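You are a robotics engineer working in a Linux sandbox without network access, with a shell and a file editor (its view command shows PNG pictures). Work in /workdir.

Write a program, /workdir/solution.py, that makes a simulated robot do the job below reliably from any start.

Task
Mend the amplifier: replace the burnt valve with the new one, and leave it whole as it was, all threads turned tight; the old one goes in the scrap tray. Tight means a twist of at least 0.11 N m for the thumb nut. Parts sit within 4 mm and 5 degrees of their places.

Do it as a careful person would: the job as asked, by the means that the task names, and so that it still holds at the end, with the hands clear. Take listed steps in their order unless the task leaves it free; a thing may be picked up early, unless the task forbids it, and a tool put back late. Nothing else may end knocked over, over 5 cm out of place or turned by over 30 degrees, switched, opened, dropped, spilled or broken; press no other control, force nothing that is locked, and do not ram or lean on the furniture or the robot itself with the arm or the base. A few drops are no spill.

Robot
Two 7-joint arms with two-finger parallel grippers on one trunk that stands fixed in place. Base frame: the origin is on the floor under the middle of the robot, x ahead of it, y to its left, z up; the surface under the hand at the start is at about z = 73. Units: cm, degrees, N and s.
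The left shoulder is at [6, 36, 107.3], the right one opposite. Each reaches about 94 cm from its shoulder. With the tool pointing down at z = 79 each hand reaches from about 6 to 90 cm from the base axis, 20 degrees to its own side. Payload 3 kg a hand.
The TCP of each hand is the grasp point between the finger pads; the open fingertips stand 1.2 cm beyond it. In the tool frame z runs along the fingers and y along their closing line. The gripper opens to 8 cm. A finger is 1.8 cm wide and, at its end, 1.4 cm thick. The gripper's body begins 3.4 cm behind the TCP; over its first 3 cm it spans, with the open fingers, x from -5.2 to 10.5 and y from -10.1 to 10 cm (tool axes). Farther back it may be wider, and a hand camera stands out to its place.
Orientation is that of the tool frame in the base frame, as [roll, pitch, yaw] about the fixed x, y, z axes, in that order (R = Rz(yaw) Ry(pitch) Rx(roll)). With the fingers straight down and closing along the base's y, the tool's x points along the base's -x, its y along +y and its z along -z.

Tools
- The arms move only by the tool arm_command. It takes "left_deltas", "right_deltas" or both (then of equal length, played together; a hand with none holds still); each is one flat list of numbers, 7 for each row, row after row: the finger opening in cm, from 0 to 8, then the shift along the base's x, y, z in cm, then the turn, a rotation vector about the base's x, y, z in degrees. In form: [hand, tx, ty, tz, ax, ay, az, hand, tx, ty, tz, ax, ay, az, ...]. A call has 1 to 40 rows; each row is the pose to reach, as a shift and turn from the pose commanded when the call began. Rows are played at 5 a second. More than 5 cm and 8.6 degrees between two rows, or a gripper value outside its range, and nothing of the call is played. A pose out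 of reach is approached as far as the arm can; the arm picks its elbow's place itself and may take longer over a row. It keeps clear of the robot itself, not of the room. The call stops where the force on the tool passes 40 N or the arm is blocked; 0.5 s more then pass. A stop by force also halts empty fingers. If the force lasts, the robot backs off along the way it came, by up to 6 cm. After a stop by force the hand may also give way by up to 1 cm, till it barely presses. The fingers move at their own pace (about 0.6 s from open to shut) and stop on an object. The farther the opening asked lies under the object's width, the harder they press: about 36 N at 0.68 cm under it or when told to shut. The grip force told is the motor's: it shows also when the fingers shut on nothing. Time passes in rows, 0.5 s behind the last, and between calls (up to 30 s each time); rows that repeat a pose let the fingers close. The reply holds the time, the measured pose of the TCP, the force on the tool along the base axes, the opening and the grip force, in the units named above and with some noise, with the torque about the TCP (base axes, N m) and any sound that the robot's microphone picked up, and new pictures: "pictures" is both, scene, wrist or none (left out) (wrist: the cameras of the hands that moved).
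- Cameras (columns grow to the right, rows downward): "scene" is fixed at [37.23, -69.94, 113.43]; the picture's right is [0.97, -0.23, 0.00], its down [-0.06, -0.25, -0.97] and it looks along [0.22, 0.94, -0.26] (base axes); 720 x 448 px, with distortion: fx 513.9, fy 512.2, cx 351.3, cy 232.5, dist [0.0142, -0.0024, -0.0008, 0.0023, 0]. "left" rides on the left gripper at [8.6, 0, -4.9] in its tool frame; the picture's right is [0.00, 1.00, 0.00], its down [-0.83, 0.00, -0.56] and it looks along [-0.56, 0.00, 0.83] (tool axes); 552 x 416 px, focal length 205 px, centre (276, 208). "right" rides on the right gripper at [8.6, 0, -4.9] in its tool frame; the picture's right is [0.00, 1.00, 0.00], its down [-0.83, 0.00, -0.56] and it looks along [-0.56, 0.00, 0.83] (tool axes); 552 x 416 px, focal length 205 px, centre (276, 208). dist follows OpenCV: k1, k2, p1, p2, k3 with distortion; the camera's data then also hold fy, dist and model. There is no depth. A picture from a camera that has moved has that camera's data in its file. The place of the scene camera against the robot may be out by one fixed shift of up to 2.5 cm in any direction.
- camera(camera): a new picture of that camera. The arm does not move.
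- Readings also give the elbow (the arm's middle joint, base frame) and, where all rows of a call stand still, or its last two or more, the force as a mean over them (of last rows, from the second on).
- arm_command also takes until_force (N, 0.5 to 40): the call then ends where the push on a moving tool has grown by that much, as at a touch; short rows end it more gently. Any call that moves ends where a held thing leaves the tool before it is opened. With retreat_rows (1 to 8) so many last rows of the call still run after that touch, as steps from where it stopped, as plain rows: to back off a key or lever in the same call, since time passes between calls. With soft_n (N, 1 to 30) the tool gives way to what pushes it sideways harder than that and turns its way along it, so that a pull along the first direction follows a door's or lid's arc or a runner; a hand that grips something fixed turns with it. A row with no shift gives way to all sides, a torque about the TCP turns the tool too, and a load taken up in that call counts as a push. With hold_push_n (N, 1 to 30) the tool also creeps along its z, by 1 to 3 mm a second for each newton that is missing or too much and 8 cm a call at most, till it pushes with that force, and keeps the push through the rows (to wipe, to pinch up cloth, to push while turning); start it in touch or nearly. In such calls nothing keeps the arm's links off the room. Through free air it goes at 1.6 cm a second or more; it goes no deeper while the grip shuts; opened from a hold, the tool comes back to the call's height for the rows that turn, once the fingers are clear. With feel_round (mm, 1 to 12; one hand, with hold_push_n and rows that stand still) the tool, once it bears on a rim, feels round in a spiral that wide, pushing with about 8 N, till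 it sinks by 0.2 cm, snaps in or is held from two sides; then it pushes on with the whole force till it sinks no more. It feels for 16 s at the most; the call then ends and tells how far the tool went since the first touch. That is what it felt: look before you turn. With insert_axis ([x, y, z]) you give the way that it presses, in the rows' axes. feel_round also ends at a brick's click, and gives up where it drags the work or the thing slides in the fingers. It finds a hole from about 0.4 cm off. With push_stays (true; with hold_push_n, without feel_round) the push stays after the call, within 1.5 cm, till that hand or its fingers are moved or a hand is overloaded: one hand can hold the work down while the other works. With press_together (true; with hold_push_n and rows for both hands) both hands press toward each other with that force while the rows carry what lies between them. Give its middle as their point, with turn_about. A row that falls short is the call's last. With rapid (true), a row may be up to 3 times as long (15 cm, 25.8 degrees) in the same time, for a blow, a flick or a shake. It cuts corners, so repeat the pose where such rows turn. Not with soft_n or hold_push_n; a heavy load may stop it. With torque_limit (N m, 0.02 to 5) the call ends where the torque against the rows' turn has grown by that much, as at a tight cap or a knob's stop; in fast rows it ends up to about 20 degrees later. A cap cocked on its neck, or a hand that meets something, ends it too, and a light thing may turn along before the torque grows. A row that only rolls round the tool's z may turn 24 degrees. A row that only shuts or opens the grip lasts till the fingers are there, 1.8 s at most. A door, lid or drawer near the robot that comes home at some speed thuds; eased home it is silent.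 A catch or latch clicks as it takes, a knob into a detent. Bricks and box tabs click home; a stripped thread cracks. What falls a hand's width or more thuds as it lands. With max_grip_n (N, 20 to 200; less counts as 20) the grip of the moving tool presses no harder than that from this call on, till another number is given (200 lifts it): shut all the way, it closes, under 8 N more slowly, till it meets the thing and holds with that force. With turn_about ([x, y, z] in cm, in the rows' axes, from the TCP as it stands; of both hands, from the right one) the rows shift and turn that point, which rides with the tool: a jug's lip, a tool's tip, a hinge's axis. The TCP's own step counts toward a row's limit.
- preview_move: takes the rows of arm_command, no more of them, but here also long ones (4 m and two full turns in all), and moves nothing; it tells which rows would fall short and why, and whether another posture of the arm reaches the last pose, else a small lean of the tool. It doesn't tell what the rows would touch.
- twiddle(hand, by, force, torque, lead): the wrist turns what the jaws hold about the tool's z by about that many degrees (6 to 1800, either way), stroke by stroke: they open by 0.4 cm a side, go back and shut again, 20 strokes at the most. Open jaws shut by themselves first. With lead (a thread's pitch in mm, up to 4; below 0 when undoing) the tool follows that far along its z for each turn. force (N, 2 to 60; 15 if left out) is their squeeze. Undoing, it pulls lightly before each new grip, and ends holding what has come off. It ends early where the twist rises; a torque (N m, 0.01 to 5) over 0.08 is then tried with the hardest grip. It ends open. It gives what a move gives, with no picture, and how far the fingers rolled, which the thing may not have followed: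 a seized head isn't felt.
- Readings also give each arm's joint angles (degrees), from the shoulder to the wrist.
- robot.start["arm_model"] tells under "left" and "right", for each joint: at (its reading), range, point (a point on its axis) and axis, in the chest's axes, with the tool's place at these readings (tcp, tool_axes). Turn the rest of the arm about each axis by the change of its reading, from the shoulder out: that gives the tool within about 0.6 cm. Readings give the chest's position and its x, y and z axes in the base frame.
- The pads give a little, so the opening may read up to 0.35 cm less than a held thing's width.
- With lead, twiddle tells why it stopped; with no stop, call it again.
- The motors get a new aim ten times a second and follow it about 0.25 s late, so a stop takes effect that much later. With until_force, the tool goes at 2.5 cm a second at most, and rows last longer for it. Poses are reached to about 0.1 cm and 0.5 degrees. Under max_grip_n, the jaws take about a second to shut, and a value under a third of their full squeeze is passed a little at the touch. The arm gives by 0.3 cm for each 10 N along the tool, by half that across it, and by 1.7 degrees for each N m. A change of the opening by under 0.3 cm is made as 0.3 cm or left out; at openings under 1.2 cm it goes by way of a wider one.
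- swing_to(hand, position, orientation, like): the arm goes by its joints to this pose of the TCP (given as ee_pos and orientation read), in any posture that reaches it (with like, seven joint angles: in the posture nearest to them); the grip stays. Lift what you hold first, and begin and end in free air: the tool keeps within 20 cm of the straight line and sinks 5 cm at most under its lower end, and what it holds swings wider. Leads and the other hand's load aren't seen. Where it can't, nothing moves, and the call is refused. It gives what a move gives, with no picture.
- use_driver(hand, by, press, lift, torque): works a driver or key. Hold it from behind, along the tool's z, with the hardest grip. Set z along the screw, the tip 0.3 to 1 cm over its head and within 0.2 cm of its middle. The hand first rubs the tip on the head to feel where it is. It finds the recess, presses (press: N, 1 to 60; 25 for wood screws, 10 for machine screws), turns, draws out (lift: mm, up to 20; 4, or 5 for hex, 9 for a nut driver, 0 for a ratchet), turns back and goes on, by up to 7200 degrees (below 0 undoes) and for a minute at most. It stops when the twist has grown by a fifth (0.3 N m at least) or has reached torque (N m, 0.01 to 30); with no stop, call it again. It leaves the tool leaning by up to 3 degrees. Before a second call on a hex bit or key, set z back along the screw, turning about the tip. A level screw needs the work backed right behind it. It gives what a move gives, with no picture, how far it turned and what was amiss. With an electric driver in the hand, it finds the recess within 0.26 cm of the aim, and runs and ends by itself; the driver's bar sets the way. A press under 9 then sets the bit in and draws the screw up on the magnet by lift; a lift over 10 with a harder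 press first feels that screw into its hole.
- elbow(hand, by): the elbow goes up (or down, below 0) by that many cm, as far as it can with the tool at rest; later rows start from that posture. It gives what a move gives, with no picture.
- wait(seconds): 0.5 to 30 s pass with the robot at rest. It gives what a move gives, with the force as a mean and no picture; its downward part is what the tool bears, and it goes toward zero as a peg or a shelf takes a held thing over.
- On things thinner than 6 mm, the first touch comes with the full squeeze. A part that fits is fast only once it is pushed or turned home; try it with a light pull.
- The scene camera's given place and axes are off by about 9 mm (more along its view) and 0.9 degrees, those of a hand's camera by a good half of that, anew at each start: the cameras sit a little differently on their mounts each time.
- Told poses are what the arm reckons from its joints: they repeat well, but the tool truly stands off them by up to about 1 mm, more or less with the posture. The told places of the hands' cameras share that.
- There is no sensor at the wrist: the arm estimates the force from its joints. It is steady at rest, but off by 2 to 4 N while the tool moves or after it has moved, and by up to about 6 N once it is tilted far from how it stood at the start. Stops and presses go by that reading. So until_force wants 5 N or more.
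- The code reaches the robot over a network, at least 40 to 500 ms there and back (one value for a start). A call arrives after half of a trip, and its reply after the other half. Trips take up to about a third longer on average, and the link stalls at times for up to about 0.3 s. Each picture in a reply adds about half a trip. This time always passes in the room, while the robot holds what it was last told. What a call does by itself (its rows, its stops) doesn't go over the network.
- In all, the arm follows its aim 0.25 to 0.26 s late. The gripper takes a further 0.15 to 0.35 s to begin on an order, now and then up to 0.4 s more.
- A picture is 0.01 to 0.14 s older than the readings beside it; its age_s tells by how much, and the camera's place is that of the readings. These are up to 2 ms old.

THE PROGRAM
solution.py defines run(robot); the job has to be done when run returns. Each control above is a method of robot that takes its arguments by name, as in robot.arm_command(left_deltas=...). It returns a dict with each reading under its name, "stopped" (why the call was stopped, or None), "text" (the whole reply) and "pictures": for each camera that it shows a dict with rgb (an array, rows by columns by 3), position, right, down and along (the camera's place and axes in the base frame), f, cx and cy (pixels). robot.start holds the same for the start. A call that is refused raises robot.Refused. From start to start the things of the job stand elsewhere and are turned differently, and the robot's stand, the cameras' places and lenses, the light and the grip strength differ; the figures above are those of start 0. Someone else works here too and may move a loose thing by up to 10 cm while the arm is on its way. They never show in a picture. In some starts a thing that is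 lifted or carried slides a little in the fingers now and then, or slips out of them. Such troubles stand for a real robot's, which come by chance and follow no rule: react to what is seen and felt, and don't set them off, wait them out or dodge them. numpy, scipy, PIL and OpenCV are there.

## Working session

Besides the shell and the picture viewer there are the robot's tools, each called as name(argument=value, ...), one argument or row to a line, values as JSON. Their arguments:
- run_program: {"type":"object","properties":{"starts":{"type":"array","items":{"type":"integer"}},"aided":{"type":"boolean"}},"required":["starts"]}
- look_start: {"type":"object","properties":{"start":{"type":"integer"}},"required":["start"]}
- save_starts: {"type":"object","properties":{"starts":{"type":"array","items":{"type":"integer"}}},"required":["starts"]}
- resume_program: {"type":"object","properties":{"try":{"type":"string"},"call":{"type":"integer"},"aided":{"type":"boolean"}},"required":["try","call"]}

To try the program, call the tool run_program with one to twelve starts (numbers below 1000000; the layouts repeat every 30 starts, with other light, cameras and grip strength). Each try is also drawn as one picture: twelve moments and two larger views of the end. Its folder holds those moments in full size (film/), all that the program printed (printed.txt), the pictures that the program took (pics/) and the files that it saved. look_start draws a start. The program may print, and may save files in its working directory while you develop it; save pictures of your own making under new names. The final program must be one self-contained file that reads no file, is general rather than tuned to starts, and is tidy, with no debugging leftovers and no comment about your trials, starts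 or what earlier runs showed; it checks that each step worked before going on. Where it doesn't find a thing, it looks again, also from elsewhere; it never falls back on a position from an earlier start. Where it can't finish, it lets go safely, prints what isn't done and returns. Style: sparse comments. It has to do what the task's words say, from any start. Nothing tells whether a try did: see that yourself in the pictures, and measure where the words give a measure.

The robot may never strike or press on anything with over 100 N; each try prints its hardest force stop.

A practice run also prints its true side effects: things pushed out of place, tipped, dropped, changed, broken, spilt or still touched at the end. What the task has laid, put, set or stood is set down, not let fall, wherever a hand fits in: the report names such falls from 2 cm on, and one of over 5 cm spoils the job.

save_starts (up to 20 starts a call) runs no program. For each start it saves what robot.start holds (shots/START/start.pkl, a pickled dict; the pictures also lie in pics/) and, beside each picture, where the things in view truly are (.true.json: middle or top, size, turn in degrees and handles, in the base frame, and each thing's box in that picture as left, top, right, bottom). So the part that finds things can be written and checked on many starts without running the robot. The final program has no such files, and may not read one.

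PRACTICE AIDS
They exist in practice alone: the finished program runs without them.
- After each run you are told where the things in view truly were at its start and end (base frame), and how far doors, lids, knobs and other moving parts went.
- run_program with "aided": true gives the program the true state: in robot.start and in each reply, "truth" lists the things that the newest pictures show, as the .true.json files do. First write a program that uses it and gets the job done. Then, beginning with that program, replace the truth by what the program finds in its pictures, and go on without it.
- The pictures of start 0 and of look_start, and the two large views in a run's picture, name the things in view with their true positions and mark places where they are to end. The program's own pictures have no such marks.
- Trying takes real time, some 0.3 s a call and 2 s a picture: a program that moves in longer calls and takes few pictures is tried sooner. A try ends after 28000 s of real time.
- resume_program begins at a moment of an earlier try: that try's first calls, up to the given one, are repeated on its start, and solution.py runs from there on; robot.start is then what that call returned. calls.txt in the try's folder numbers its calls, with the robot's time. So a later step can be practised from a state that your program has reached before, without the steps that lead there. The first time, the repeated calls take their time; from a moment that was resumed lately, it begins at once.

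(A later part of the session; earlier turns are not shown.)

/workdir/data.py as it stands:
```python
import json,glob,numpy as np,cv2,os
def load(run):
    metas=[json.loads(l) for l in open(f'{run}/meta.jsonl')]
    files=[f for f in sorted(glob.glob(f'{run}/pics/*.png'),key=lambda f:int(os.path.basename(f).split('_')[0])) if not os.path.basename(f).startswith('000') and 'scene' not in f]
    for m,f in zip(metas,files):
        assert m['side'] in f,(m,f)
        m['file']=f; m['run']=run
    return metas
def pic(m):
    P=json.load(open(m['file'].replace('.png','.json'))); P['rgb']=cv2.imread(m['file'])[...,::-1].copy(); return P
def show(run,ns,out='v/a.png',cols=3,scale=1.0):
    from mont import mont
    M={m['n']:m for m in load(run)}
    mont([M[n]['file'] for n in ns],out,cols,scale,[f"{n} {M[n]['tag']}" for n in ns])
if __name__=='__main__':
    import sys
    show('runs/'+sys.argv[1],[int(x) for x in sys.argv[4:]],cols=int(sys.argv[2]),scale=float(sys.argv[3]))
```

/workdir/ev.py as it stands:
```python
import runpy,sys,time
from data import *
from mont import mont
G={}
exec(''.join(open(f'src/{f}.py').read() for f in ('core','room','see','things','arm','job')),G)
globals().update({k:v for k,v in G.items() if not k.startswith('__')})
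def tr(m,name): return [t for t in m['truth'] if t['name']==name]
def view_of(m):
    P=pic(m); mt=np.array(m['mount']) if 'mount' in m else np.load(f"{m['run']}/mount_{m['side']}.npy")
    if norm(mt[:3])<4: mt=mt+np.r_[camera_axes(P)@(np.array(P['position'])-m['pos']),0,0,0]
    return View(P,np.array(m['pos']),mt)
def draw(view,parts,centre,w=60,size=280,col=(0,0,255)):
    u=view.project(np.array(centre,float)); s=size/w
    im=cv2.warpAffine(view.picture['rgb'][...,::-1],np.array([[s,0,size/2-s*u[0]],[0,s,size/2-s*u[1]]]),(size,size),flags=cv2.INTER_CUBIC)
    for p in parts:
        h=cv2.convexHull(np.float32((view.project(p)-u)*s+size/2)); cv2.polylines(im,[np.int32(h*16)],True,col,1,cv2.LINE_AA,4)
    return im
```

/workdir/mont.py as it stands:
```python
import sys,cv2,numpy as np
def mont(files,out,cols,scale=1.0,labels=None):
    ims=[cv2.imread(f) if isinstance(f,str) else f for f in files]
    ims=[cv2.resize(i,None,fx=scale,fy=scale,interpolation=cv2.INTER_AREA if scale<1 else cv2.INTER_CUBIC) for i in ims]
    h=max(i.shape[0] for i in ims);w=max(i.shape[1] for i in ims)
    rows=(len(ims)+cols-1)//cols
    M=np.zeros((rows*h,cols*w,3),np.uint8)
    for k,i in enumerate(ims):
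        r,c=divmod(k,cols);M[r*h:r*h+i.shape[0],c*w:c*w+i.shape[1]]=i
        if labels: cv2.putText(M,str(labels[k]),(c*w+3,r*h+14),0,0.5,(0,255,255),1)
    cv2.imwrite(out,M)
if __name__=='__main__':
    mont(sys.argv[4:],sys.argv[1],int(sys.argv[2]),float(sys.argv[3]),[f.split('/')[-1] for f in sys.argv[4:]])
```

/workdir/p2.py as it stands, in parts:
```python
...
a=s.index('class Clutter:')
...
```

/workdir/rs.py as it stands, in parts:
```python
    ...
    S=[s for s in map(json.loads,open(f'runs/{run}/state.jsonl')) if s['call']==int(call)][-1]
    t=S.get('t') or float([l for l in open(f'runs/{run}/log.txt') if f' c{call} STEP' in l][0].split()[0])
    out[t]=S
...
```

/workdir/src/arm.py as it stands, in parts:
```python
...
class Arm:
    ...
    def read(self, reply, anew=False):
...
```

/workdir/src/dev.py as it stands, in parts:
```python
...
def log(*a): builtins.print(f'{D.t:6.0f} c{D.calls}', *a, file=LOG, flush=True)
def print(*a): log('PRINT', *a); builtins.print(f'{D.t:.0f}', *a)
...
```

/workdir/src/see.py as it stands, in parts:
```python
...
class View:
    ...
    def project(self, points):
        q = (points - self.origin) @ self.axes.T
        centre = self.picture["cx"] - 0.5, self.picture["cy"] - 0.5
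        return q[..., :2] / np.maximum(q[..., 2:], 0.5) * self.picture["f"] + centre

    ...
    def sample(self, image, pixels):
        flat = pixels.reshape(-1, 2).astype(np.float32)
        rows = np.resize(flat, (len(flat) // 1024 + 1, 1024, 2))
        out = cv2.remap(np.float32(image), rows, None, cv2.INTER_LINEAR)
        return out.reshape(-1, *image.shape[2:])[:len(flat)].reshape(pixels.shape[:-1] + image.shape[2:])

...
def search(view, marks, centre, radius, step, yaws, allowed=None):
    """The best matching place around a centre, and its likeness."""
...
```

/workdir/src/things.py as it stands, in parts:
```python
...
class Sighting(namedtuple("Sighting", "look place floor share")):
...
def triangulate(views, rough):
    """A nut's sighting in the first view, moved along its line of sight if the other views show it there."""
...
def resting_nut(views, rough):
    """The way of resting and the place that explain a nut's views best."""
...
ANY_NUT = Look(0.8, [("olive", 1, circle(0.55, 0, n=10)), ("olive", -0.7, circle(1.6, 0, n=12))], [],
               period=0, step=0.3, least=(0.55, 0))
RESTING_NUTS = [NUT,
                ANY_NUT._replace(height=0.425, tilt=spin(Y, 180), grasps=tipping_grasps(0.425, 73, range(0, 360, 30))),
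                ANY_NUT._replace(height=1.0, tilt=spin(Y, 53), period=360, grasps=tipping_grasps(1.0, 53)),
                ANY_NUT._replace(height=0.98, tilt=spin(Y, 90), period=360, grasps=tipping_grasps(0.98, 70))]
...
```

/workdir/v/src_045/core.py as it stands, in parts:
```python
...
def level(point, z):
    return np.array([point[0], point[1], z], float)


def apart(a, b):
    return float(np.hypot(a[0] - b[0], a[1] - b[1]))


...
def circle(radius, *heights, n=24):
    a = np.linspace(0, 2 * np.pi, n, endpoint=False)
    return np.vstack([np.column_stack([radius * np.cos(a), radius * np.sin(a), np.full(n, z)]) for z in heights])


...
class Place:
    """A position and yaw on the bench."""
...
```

View /workdir/v/a.png

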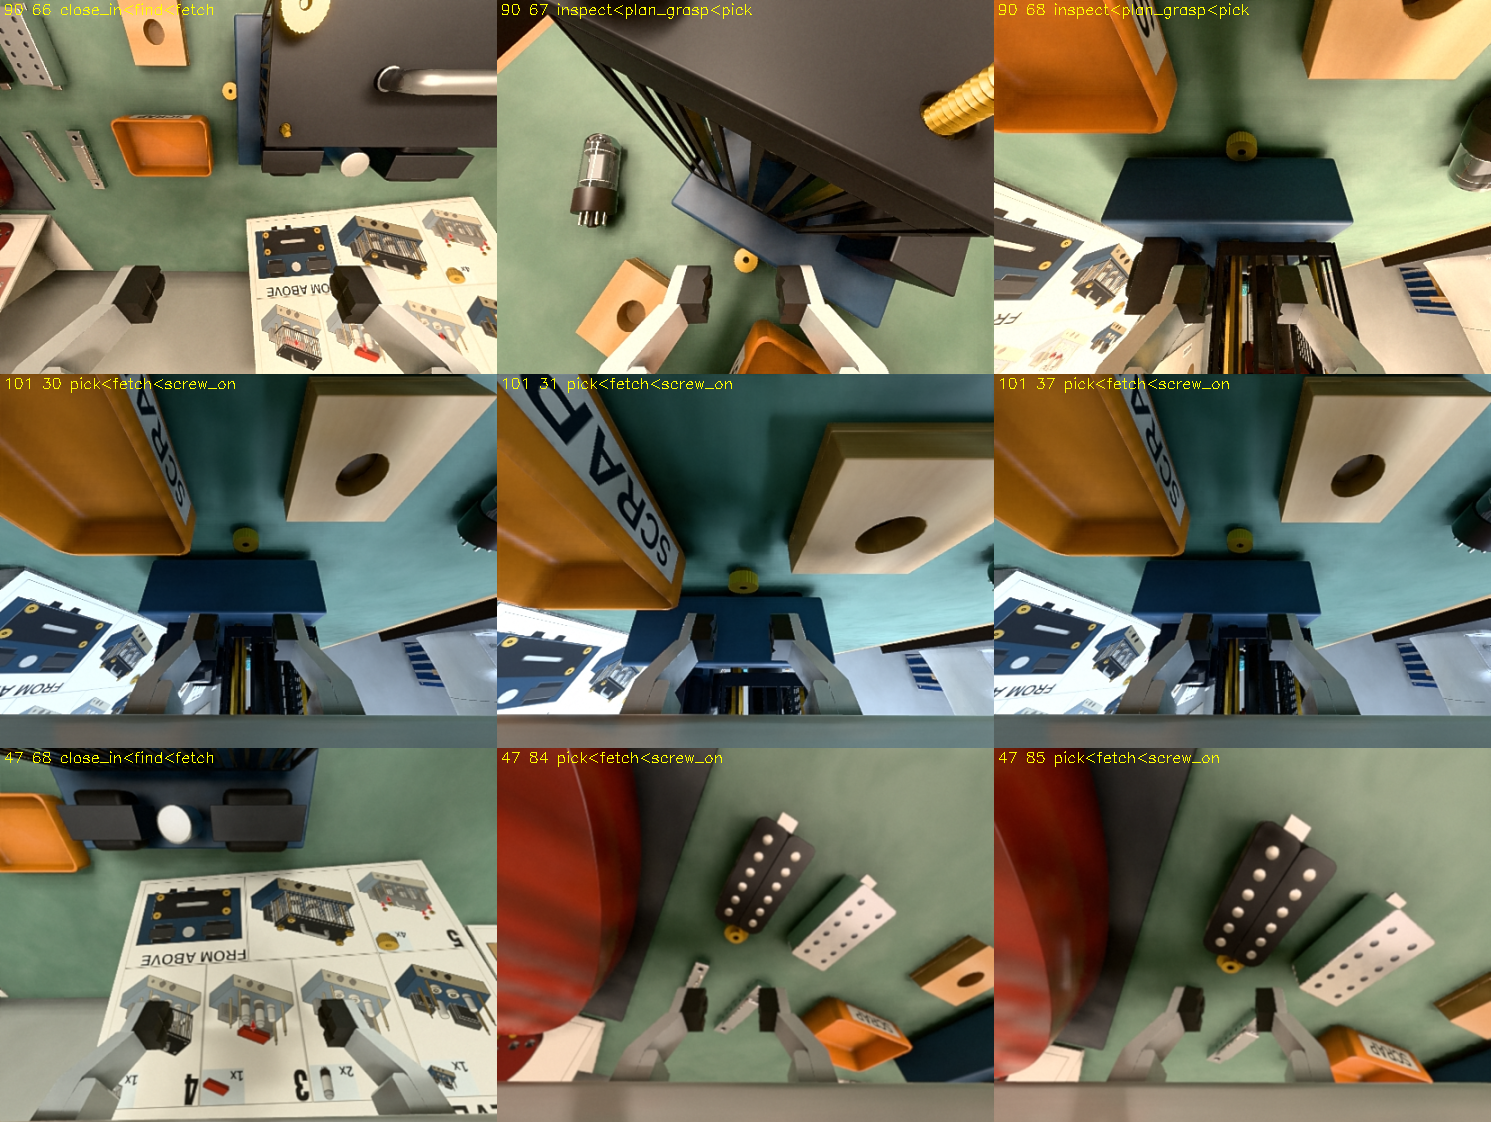

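```bash
cd /workdir && python3 - <<'E'
from ev import *
from mont import mont
M={m['n']:m for m in load(f'runs/050_start83')}
for n in range(232,246): print(n,M[n]['tag'],M[n]['side'],np.round(M[n]['pos']),M[n]['fitted'])
L=[234,235,236,237,238,239]
mont([M[n]['file'] for n in L],'v/a.png',3,0.9,[f"{n} {M[n]['tag']}" for n in L])
for n in (237,238,239):
    m=M[n]; v=view_of(m); t=min(tr(m,'thumb nut'),key=lambda t:apart(t['centre'],(62.9,14.9)))
    print(n,t['centre'],search(v,ANY_NUT.marks,level(t['centre'],73.8),1,.3,[0])[1], v.sample(v.rgb,v.project(np.array(t['centre'])+circle(.55,.3,n=6))).round())
E
```

```text
232 close_in<find<fetch right [ 67. -20.  97.] [True, True, True, False, True]
233 free_place<take_off<attempt left [52. 21. 97.] [True, True, True, False, True]
234 check_amp<unscrew<take_off left [64. -1. 97.] [True, True, True, False, True]
235 unscrew<take_off<attempt left [61.  8. 96.] [True, True, True, False, True]
236 close_in<find<take_off left [68. 17. 97.] [False, True, True, False, True]
237 close_in<find<take_off left [73. 23. 97.] [False, True, True, False, True]
238 close_in<find<take_off left [55. 13. 97.] [False, True, True, False, True]
239 close_in<find<take_off left [68. 15. 97.] [False, True, True, False, True]
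240 close_in<find<take_off left [77. 13. 97.] [False, True, True, False, True]
241 close_in<find<take_off right [ 77. -13.  97.] [False, True, True, False, True]
242 close_in<find<take_off left [81. 37. 97.] [False, True, True, False, True]
243 close_in<find<take_off left [59. 43. 97.] [False, True, True, False, True]
244 close_in<find<take_off left [41. 15. 97.] [False, True, True, False, True]
245 close_in<find<take_off left [ 55. -11.  97.] [False, True, True, False, True]
237 [62.9, 14.9, 73.6] 0.07372407615184784 [[203. 200. 188.]
 [201. 200. 189.]
 [199. 200. 185.]
 [202. 198. 185.]
 [195. 191. 175.]
 [185. 182. 164.]]
238 [62.9, 14.9, 73.6] 1.0 [[136. 111.  27.]
 [157. 130.  45.]
 [149. 127.  51.]
 [147. 125.  44.]
 [157. 131.  43.]
 [146. 120.  32.]]
239 [62.9, 14.9, 73.6] 0.6934491395950317 [[184. 171. 112.]
 [184. 166.  95.]
 [183. 163.  90.]
 [184. 171. 110.]
 [183. 175. 126.]
 [181. 170. 123.]]
```

View /workdir/v/a.png

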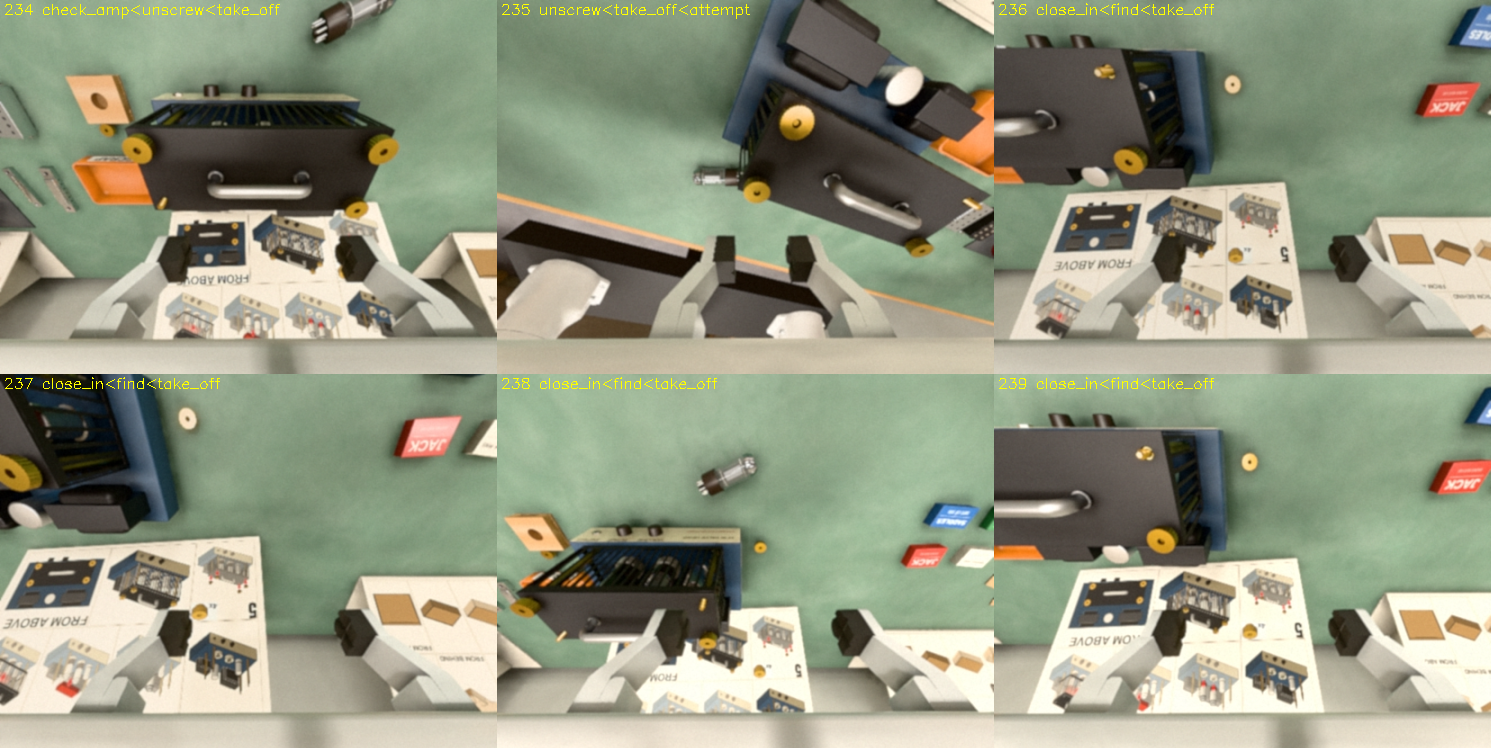

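```bash
cd /workdir && python3 - <<'E'
import json,glob,numpy as np
for s in range(30):
    T=[]
    for c in ('scene','left','right'):
        j=json.load(open(f'shots/{s}/pics/000_{c}.true.json')); T+=j if isinstance(j,list) else j.get('things',j)
    C=[t for t in T if t['name']=='valve cage'][0]['centre']
    L={tuple(t['centre']):t for t in T if t['name']=='leaflet'}
    near=sorted(L.values(),key=lambda t:abs(t['centre'][1]-C[1]))
    print(s,C[:2],[(np.round(np.array(t['centre'])-[C[0],C[1],0],1).tolist(),t['size'],t['yaw']) for t in near[:1]])
E
cat > t43.py <<'E'
# inspect data: likeness per view for true and false nuts
from ev import *
import sys
for run in sorted(sum((glob.glob(f'runs/{a}_start*') for a in sys.argv[1:]),[])):
    M=load(run); L=open(run+'/log.txt').read().splitlines()
    import re
    finds={int(re.search(r'#(\d+)',l)[1]):l for l in L if ' find ' in l and 'ANY_NUT' in l}
    for i,m in enumerate(M[:-2]):
        if m['n'] in finds and M[i+1]['tag'].startswith('inspect') and M[i+2]['tag'].startswith('inspect'):
            p=np.array(eval(re.search(r'\[[^\]]*\]',finds[m['n']])[0])); vs=[view_of(x) for x in M[i:i+3]]
            rough=Sighting(ANY_NUT,Place(p),p[2]-.8,1); tri=triangulate(vs,rough); seen=resting_nut(vs,tri)
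            T=[t for x in M[i:i+3] for t in tr(x,'thumb nut')]; t=min(T,key=lambda t:norm(t['centre']-seen.pos)) if T else None
            ok=t and apart(t['centre'],seen.pos)<1
            lk=[round(search(v,ANY_NUT.marks,level(seen.pos,seen.floor+.8),.3,.3,[0])[1],2) for v in vs]
            print(run[5:],m['n'],'TRUE ' if ok else 'FALSE',np.round(seen.pos,1),'floor',round(seen.floor,1),'cls',[l is seen.look for l in RESTING_NUTS].index(True),t['tilt'] if ok else '','agree %.2f'%seen.share,lk,flush=True)
E
python3 t43.py 050
```

```text
0 [58.6, 9.0] []
1 [63.6, 19.0] []
2 [58.6, 9.0] []
3 [58.6, 9.0] []
4 [58.6, 9.0] []
5 [58.6, 9.0] []
6 [58.6, 19.0] []
7 [58.6, 9.0] []
8 [58.6, 4.0] []
9 [58.6, 4.0] []
10 [68.6, -1.0] []
11 [58.6, 9.0] []
12 [58.6, 9.0] []
13 [58.6, 9.0] []
14 [58.6, 9.0] []
15 [58.6, 9.0] []
16 [58.6, 14.0] [([27.7, 10.2, 86.3], [42.0, 19.3, 26.5], -73.0)]
17 [63.6, 14.0] []
18 [58.6, 14.0] []
19 [58.6, -1.0] []
20 [58.6, 9.0] []
21 [63.6, 9.0] []
22 [58.6, 19.0] [([26.8, -10.2, 86.3], [42.0, 19.3, 26.5], -87.0)]
23 [63.6, -1.0] []
24 [58.6, 4.0] []
25 [58.6, 4.0] []
26 [63.6, 9.0] []
27 [58.6, -1.0] []
28 [58.6, 9.0] []
29 [63.6, 14.0] []
050_start101 20 TRUE  [ 59.4 -14.7  73.9] floor 73.0 cls 0 0 agree 0.66 [0.9, 0.85, 0.96]
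050_start101 26 TRUE  [60.7 -6.3 73.9] floor 73.0 cls 0 0 agree 0.65 [1.0, 0.96, 1.0]
050_start101 33 TRUE  [60.7 -6.3 73.9] floor 73.0 cls 0 0 agree 0.64 [1.0, 0.91, 1.0]
050_start101 39 TRUE  [60.8 -6.3 73.9] floor 73.0 cls 0 0 agree 0.62 [1.0, 0.92, 1.0]
050_start101 43 TRUE  [ 60.8 -18.2  73.9] floor 73.0 cls 0 0 agree 0.75 [1.0, 1.0, 1.0]
050_start101 49 TRUE  [60.6 -7.6 73.9] floor 73.0 cls 0 0 agree 0.74 [1.0, 0.88, 1.0]
050_start101 56 TRUE  [60.6 -7.6 73.9] floor 73.0 cls 0 0 agree 0.76 [1.0, 0.88, 1.0]
050_start101 62 TRUE  [ 49.2 -19.5  73.9] floor 73.0 cls 0 0 agree 0.77 [1.0, 1.0, 1.0]
050_start101 73 TRUE  [53.1 31.5 73.9] floor 73.0 cls 0 0 agree 0.74 [1.0, 1.0, 1.0]
050_start101 79 TRUE  [58.7 27.9 73.9] floor 73.0 cls 0 0 agree 0.80 [1.0, 1.0, 1.0]
050_start101 85 TRUE  [59.4 31.3 73.9] floor 73.0 cls 0 0 agree 0.76 [1.0, 1.0, 1.0]
050_start47 23 TRUE  [64.6 -8.7 73.9] floor 73.0 cls 0 0 agree 0.52 [0.9, 0.92, 0.87]
050_start47 29 TRUE  [64.6 -8.7 73.9] floor 73.0 cls 0 0 agree 0.64 [0.98, 0.92, 1.0]
050_start47 35 TRUE  [64.6 -8.6 73.9] floor 73.0 cls 0 0 agree 0.68 [1.0, 0.97, 1.0]
050_start47 39 TRUE  [ 66.2 -11.5  73.9] floor 73.0 cls 0 0 agree 0.70 [1.0, 1.0, 1.0]
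050_start47 45 TRUE  [64.5 -8.6 73.9] floor 73.0 cls 0 0 agree 0.67 [1.0, 0.97, 1.0]
050_start47 51 TRUE  [64.6 -8.6 73.9] floor 73.0 cls 0 0 agree 0.68 [1.0, 0.96, 1.0]
050_start47 57 TRUE  [64.5 -8.6 73.9] floor 73.0 cls 0 0 agree 0.68 [1.0, 0.96, 1.0]
050_start47 61 TRUE  [ 66.5 -11.8  73.9] floor 73.0 cls 0 0 agree 0.70 [1.0, 1.0, 1.0]
050_start47 68 FALSE [79.7 17.  76.3] floor 75.3 cls 2  agree 0.51 [0.79, 0.67, 0.67]
050_start47 80 TRUE  [ 66.6 -28.6  73.4] floor 73.0 cls 1 173 agree 0.56 [1.0, 1.0, 0.98]
050_start47 87 TRUE  [ 66.6 -28.6  73.4] floor 73.0 cls 1 173 agree 0.55 [1.0, 1.0, 0.98]
050_start47 94 TRUE  [ 66.7 -28.6  73.4] floor 73.0 cls 1 173 agree 0.54 [1.0, 1.0, 0.98]
050_start47 102 TRUE  [61.1 36.7 73.9] floor 73.0 cls 0 0 agree 0.79 [1.0, 1.0, 1.0]
050_start47 108 TRUE  [64.9 36.5 73.9] floor 73.0 cls 0 0 agree 0.80 [1.0, 1.0, 1.0]
050_start47 114 TRUE  [59.8 20.  89.3] floor 88.9 cls 1 180 agree 0.67 [1.0, 1.0, 1.0]
050_start47 120 TRUE  [59.8 20.  89.3] floor 88.9 cls 1 180 agree 0.72 [1.0, 1.0, 1.0]
050_start47 127 TRUE  [59.8 20.  89.3] floor 88.9 cls 1 180 agree 0.72 [1.0, 1.0, 1.0]
050_start47 137 TRUE  [48.8 37.6 73.9] floor 73.0 cls 0 0 agree 0.73 [0.85, 1.0, 1.0]
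050_start83 21 TRUE  [ 64.4 -23.6  73.9] floor 73.0 cls 0 0 agree 0.50 [0.86, 0.92, 0.91]
050_start83 58 TRUE  [ 64.5 -23.6  73.9] floor 73.0 cls 0 0 agree 0.50 [0.87, 0.91, 0.91]
050_start83 66 TRUE  [ 64.5 -23.6  73.9] floor 73.0 cls 0 0 agree 0.56 [0.98, 0.91, 0.91]
050_start83 72 TRUE  [ 64.4 -23.6  73.9] floor 73.0 cls 0 0 agree 0.50 [0.88, 0.91, 0.9]
050_start83 101 FALSE [ 72.7 -27.4  74. ] floor 73.0 cls 2  agree 0.28 [0.57, 0.05, 0.11]
050_start83 131 FALSE [ 73.6 -20.8  73.9] floor 73.0 cls 0  agree 0.37 [0.57, 0.17, 0.07]
050_start83 164 TRUE  [ 64.4 -23.6  73.9] floor 73.0 cls 0 0 agree 0.45 [0.87, 0.9, 0.91]
050_start83 198 TRUE  [ 64.4 -23.6  73.9] floor 73.0 cls 0 0 agree 0.48 [0.88, 0.9, 0.9]
050_start83 346 FALSE [ 72.6 -27.5  74. ] floor 73.0 cls 2  agree 0.27 [0.56, 0.11, 0.1]
050_start83 400 FALSE [ 72.9 -27.7  74. ] floor 73.0 cls 2  agree 0.28 [0.58, 0.03, 0.1]
050_start83 541 FALSE [ 72.7 -27.3  74. ] floor 73.0 cls 2  agree 0.27 [0.62, 0.1, 0.09]
050_start83 624 FALSE [ 73.  -27.7  74. ] floor 73.0 cls 2  agree 0.26 [0.57, 0.12, 0.1]
050_start83 712 FALSE [ 73.8 -20.9  73.9] floor 73.0 cls 0  agree 0.37 [0.58, 0.16, 0.01]
050_start83 774 FALSE [ 73.6 -20.9  73.9] floor 73.0 cls 0  agree 0.39 [0.58, 0.17, 0.04]
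050_start83 806 FALSE [ 74.5 -28.6  79.3] floor 78.3 cls 2  agree 0.33 [0.56, 0.7, 0.33]
050_start83 895 FALSE [ 72.9 -27.6  74. ] floor 73.0 cls 2  agree 0.29 [0.59, 0.05, 0.11]
050_start90 20 TRUE  [ 59.4 -12.5  74. ] floor 73.0 cls 2 53 agree 0.54 [0.9, 0.91, 0.88]
050_start90 27 TRUE  [ 59.4 -12.5  74. ] floor 73.0 cls 2 53 agree 0.57 [0.98, 0.91, 0.88]
050_start90 34 TRUE  [ 59.4 -12.5  74. ] floor 73.0 cls 2 53 agree 0.57 [0.96, 0.91, 0.9]
050_start90 40 TRUE  [ 59.4 -13.4  73.9] floor 73.0 cls 0 0 agree 0.51 [0.88, 0.91, 0.89]
050_start90 48 TRUE  [ 59.4 -13.4  73.9] floor 73.0 cls 0 0 agree 0.50 [0.86, 0.91, 0.89]
050_start90 56 TRUE  [ 59.5 -13.4  73.9] floor 73.0 cls 0 0 agree 0.58 [0.97, 0.91, 0.88]
050_start90 60 TRUE  [ 61.4 -16.7  73.9] floor 73.0 cls 0 0 agree 0.67 [0.91, 0.89, 1.0]
050_start90 66 TRUE  [61.  -4.5 73.4] floor 73.0 cls 1 0 agree 0.39 [1.0, 0.97, 0.85]
050_start90 97 TRUE  [61.  -4.4 73.4] floor 73.0 cls 1 0 agree 0.32 [1.0, 0.95, 0.76]
050_start90 127 FALSE [ 71.9 -19.8  74. ] floor 73.0 cls 3  agree 0.25 [0.59, 0.43, 0.61]
050_start90 163 TRUE  [57.6 25.1 73.9] floor 73.0 cls 0 0 agree 0.75 [1.0, 0.92, 1.0]
050_start90 169 TRUE  [43.4 31.4 73.9] floor 73.0 cls 0 0 agree 0.74 [0.96, 1.0, 1.0]
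050_start90 175 TRUE  [57. 31. 74.] floor 73.0 cls 3 90 agree 0.69 [0.96, 1.0, 1.0]
050_start90 181 TRUE  [42.2 31.5 74. ] floor 73.0 cls 3 90 agree 0.69 [0.91, 1.0, 0.97]
050_start90 187 TRUE  [42.2 31.6 73.9] floor 73.0 cls 0 0 agree 0.68 [1.0, 1.0, 1.0]
050_start90 193 TRUE  [59.6 31.4 73.9] floor 73.0 cls 0 0 agree 0.73 [1.0, 1.0, 1.0]
```

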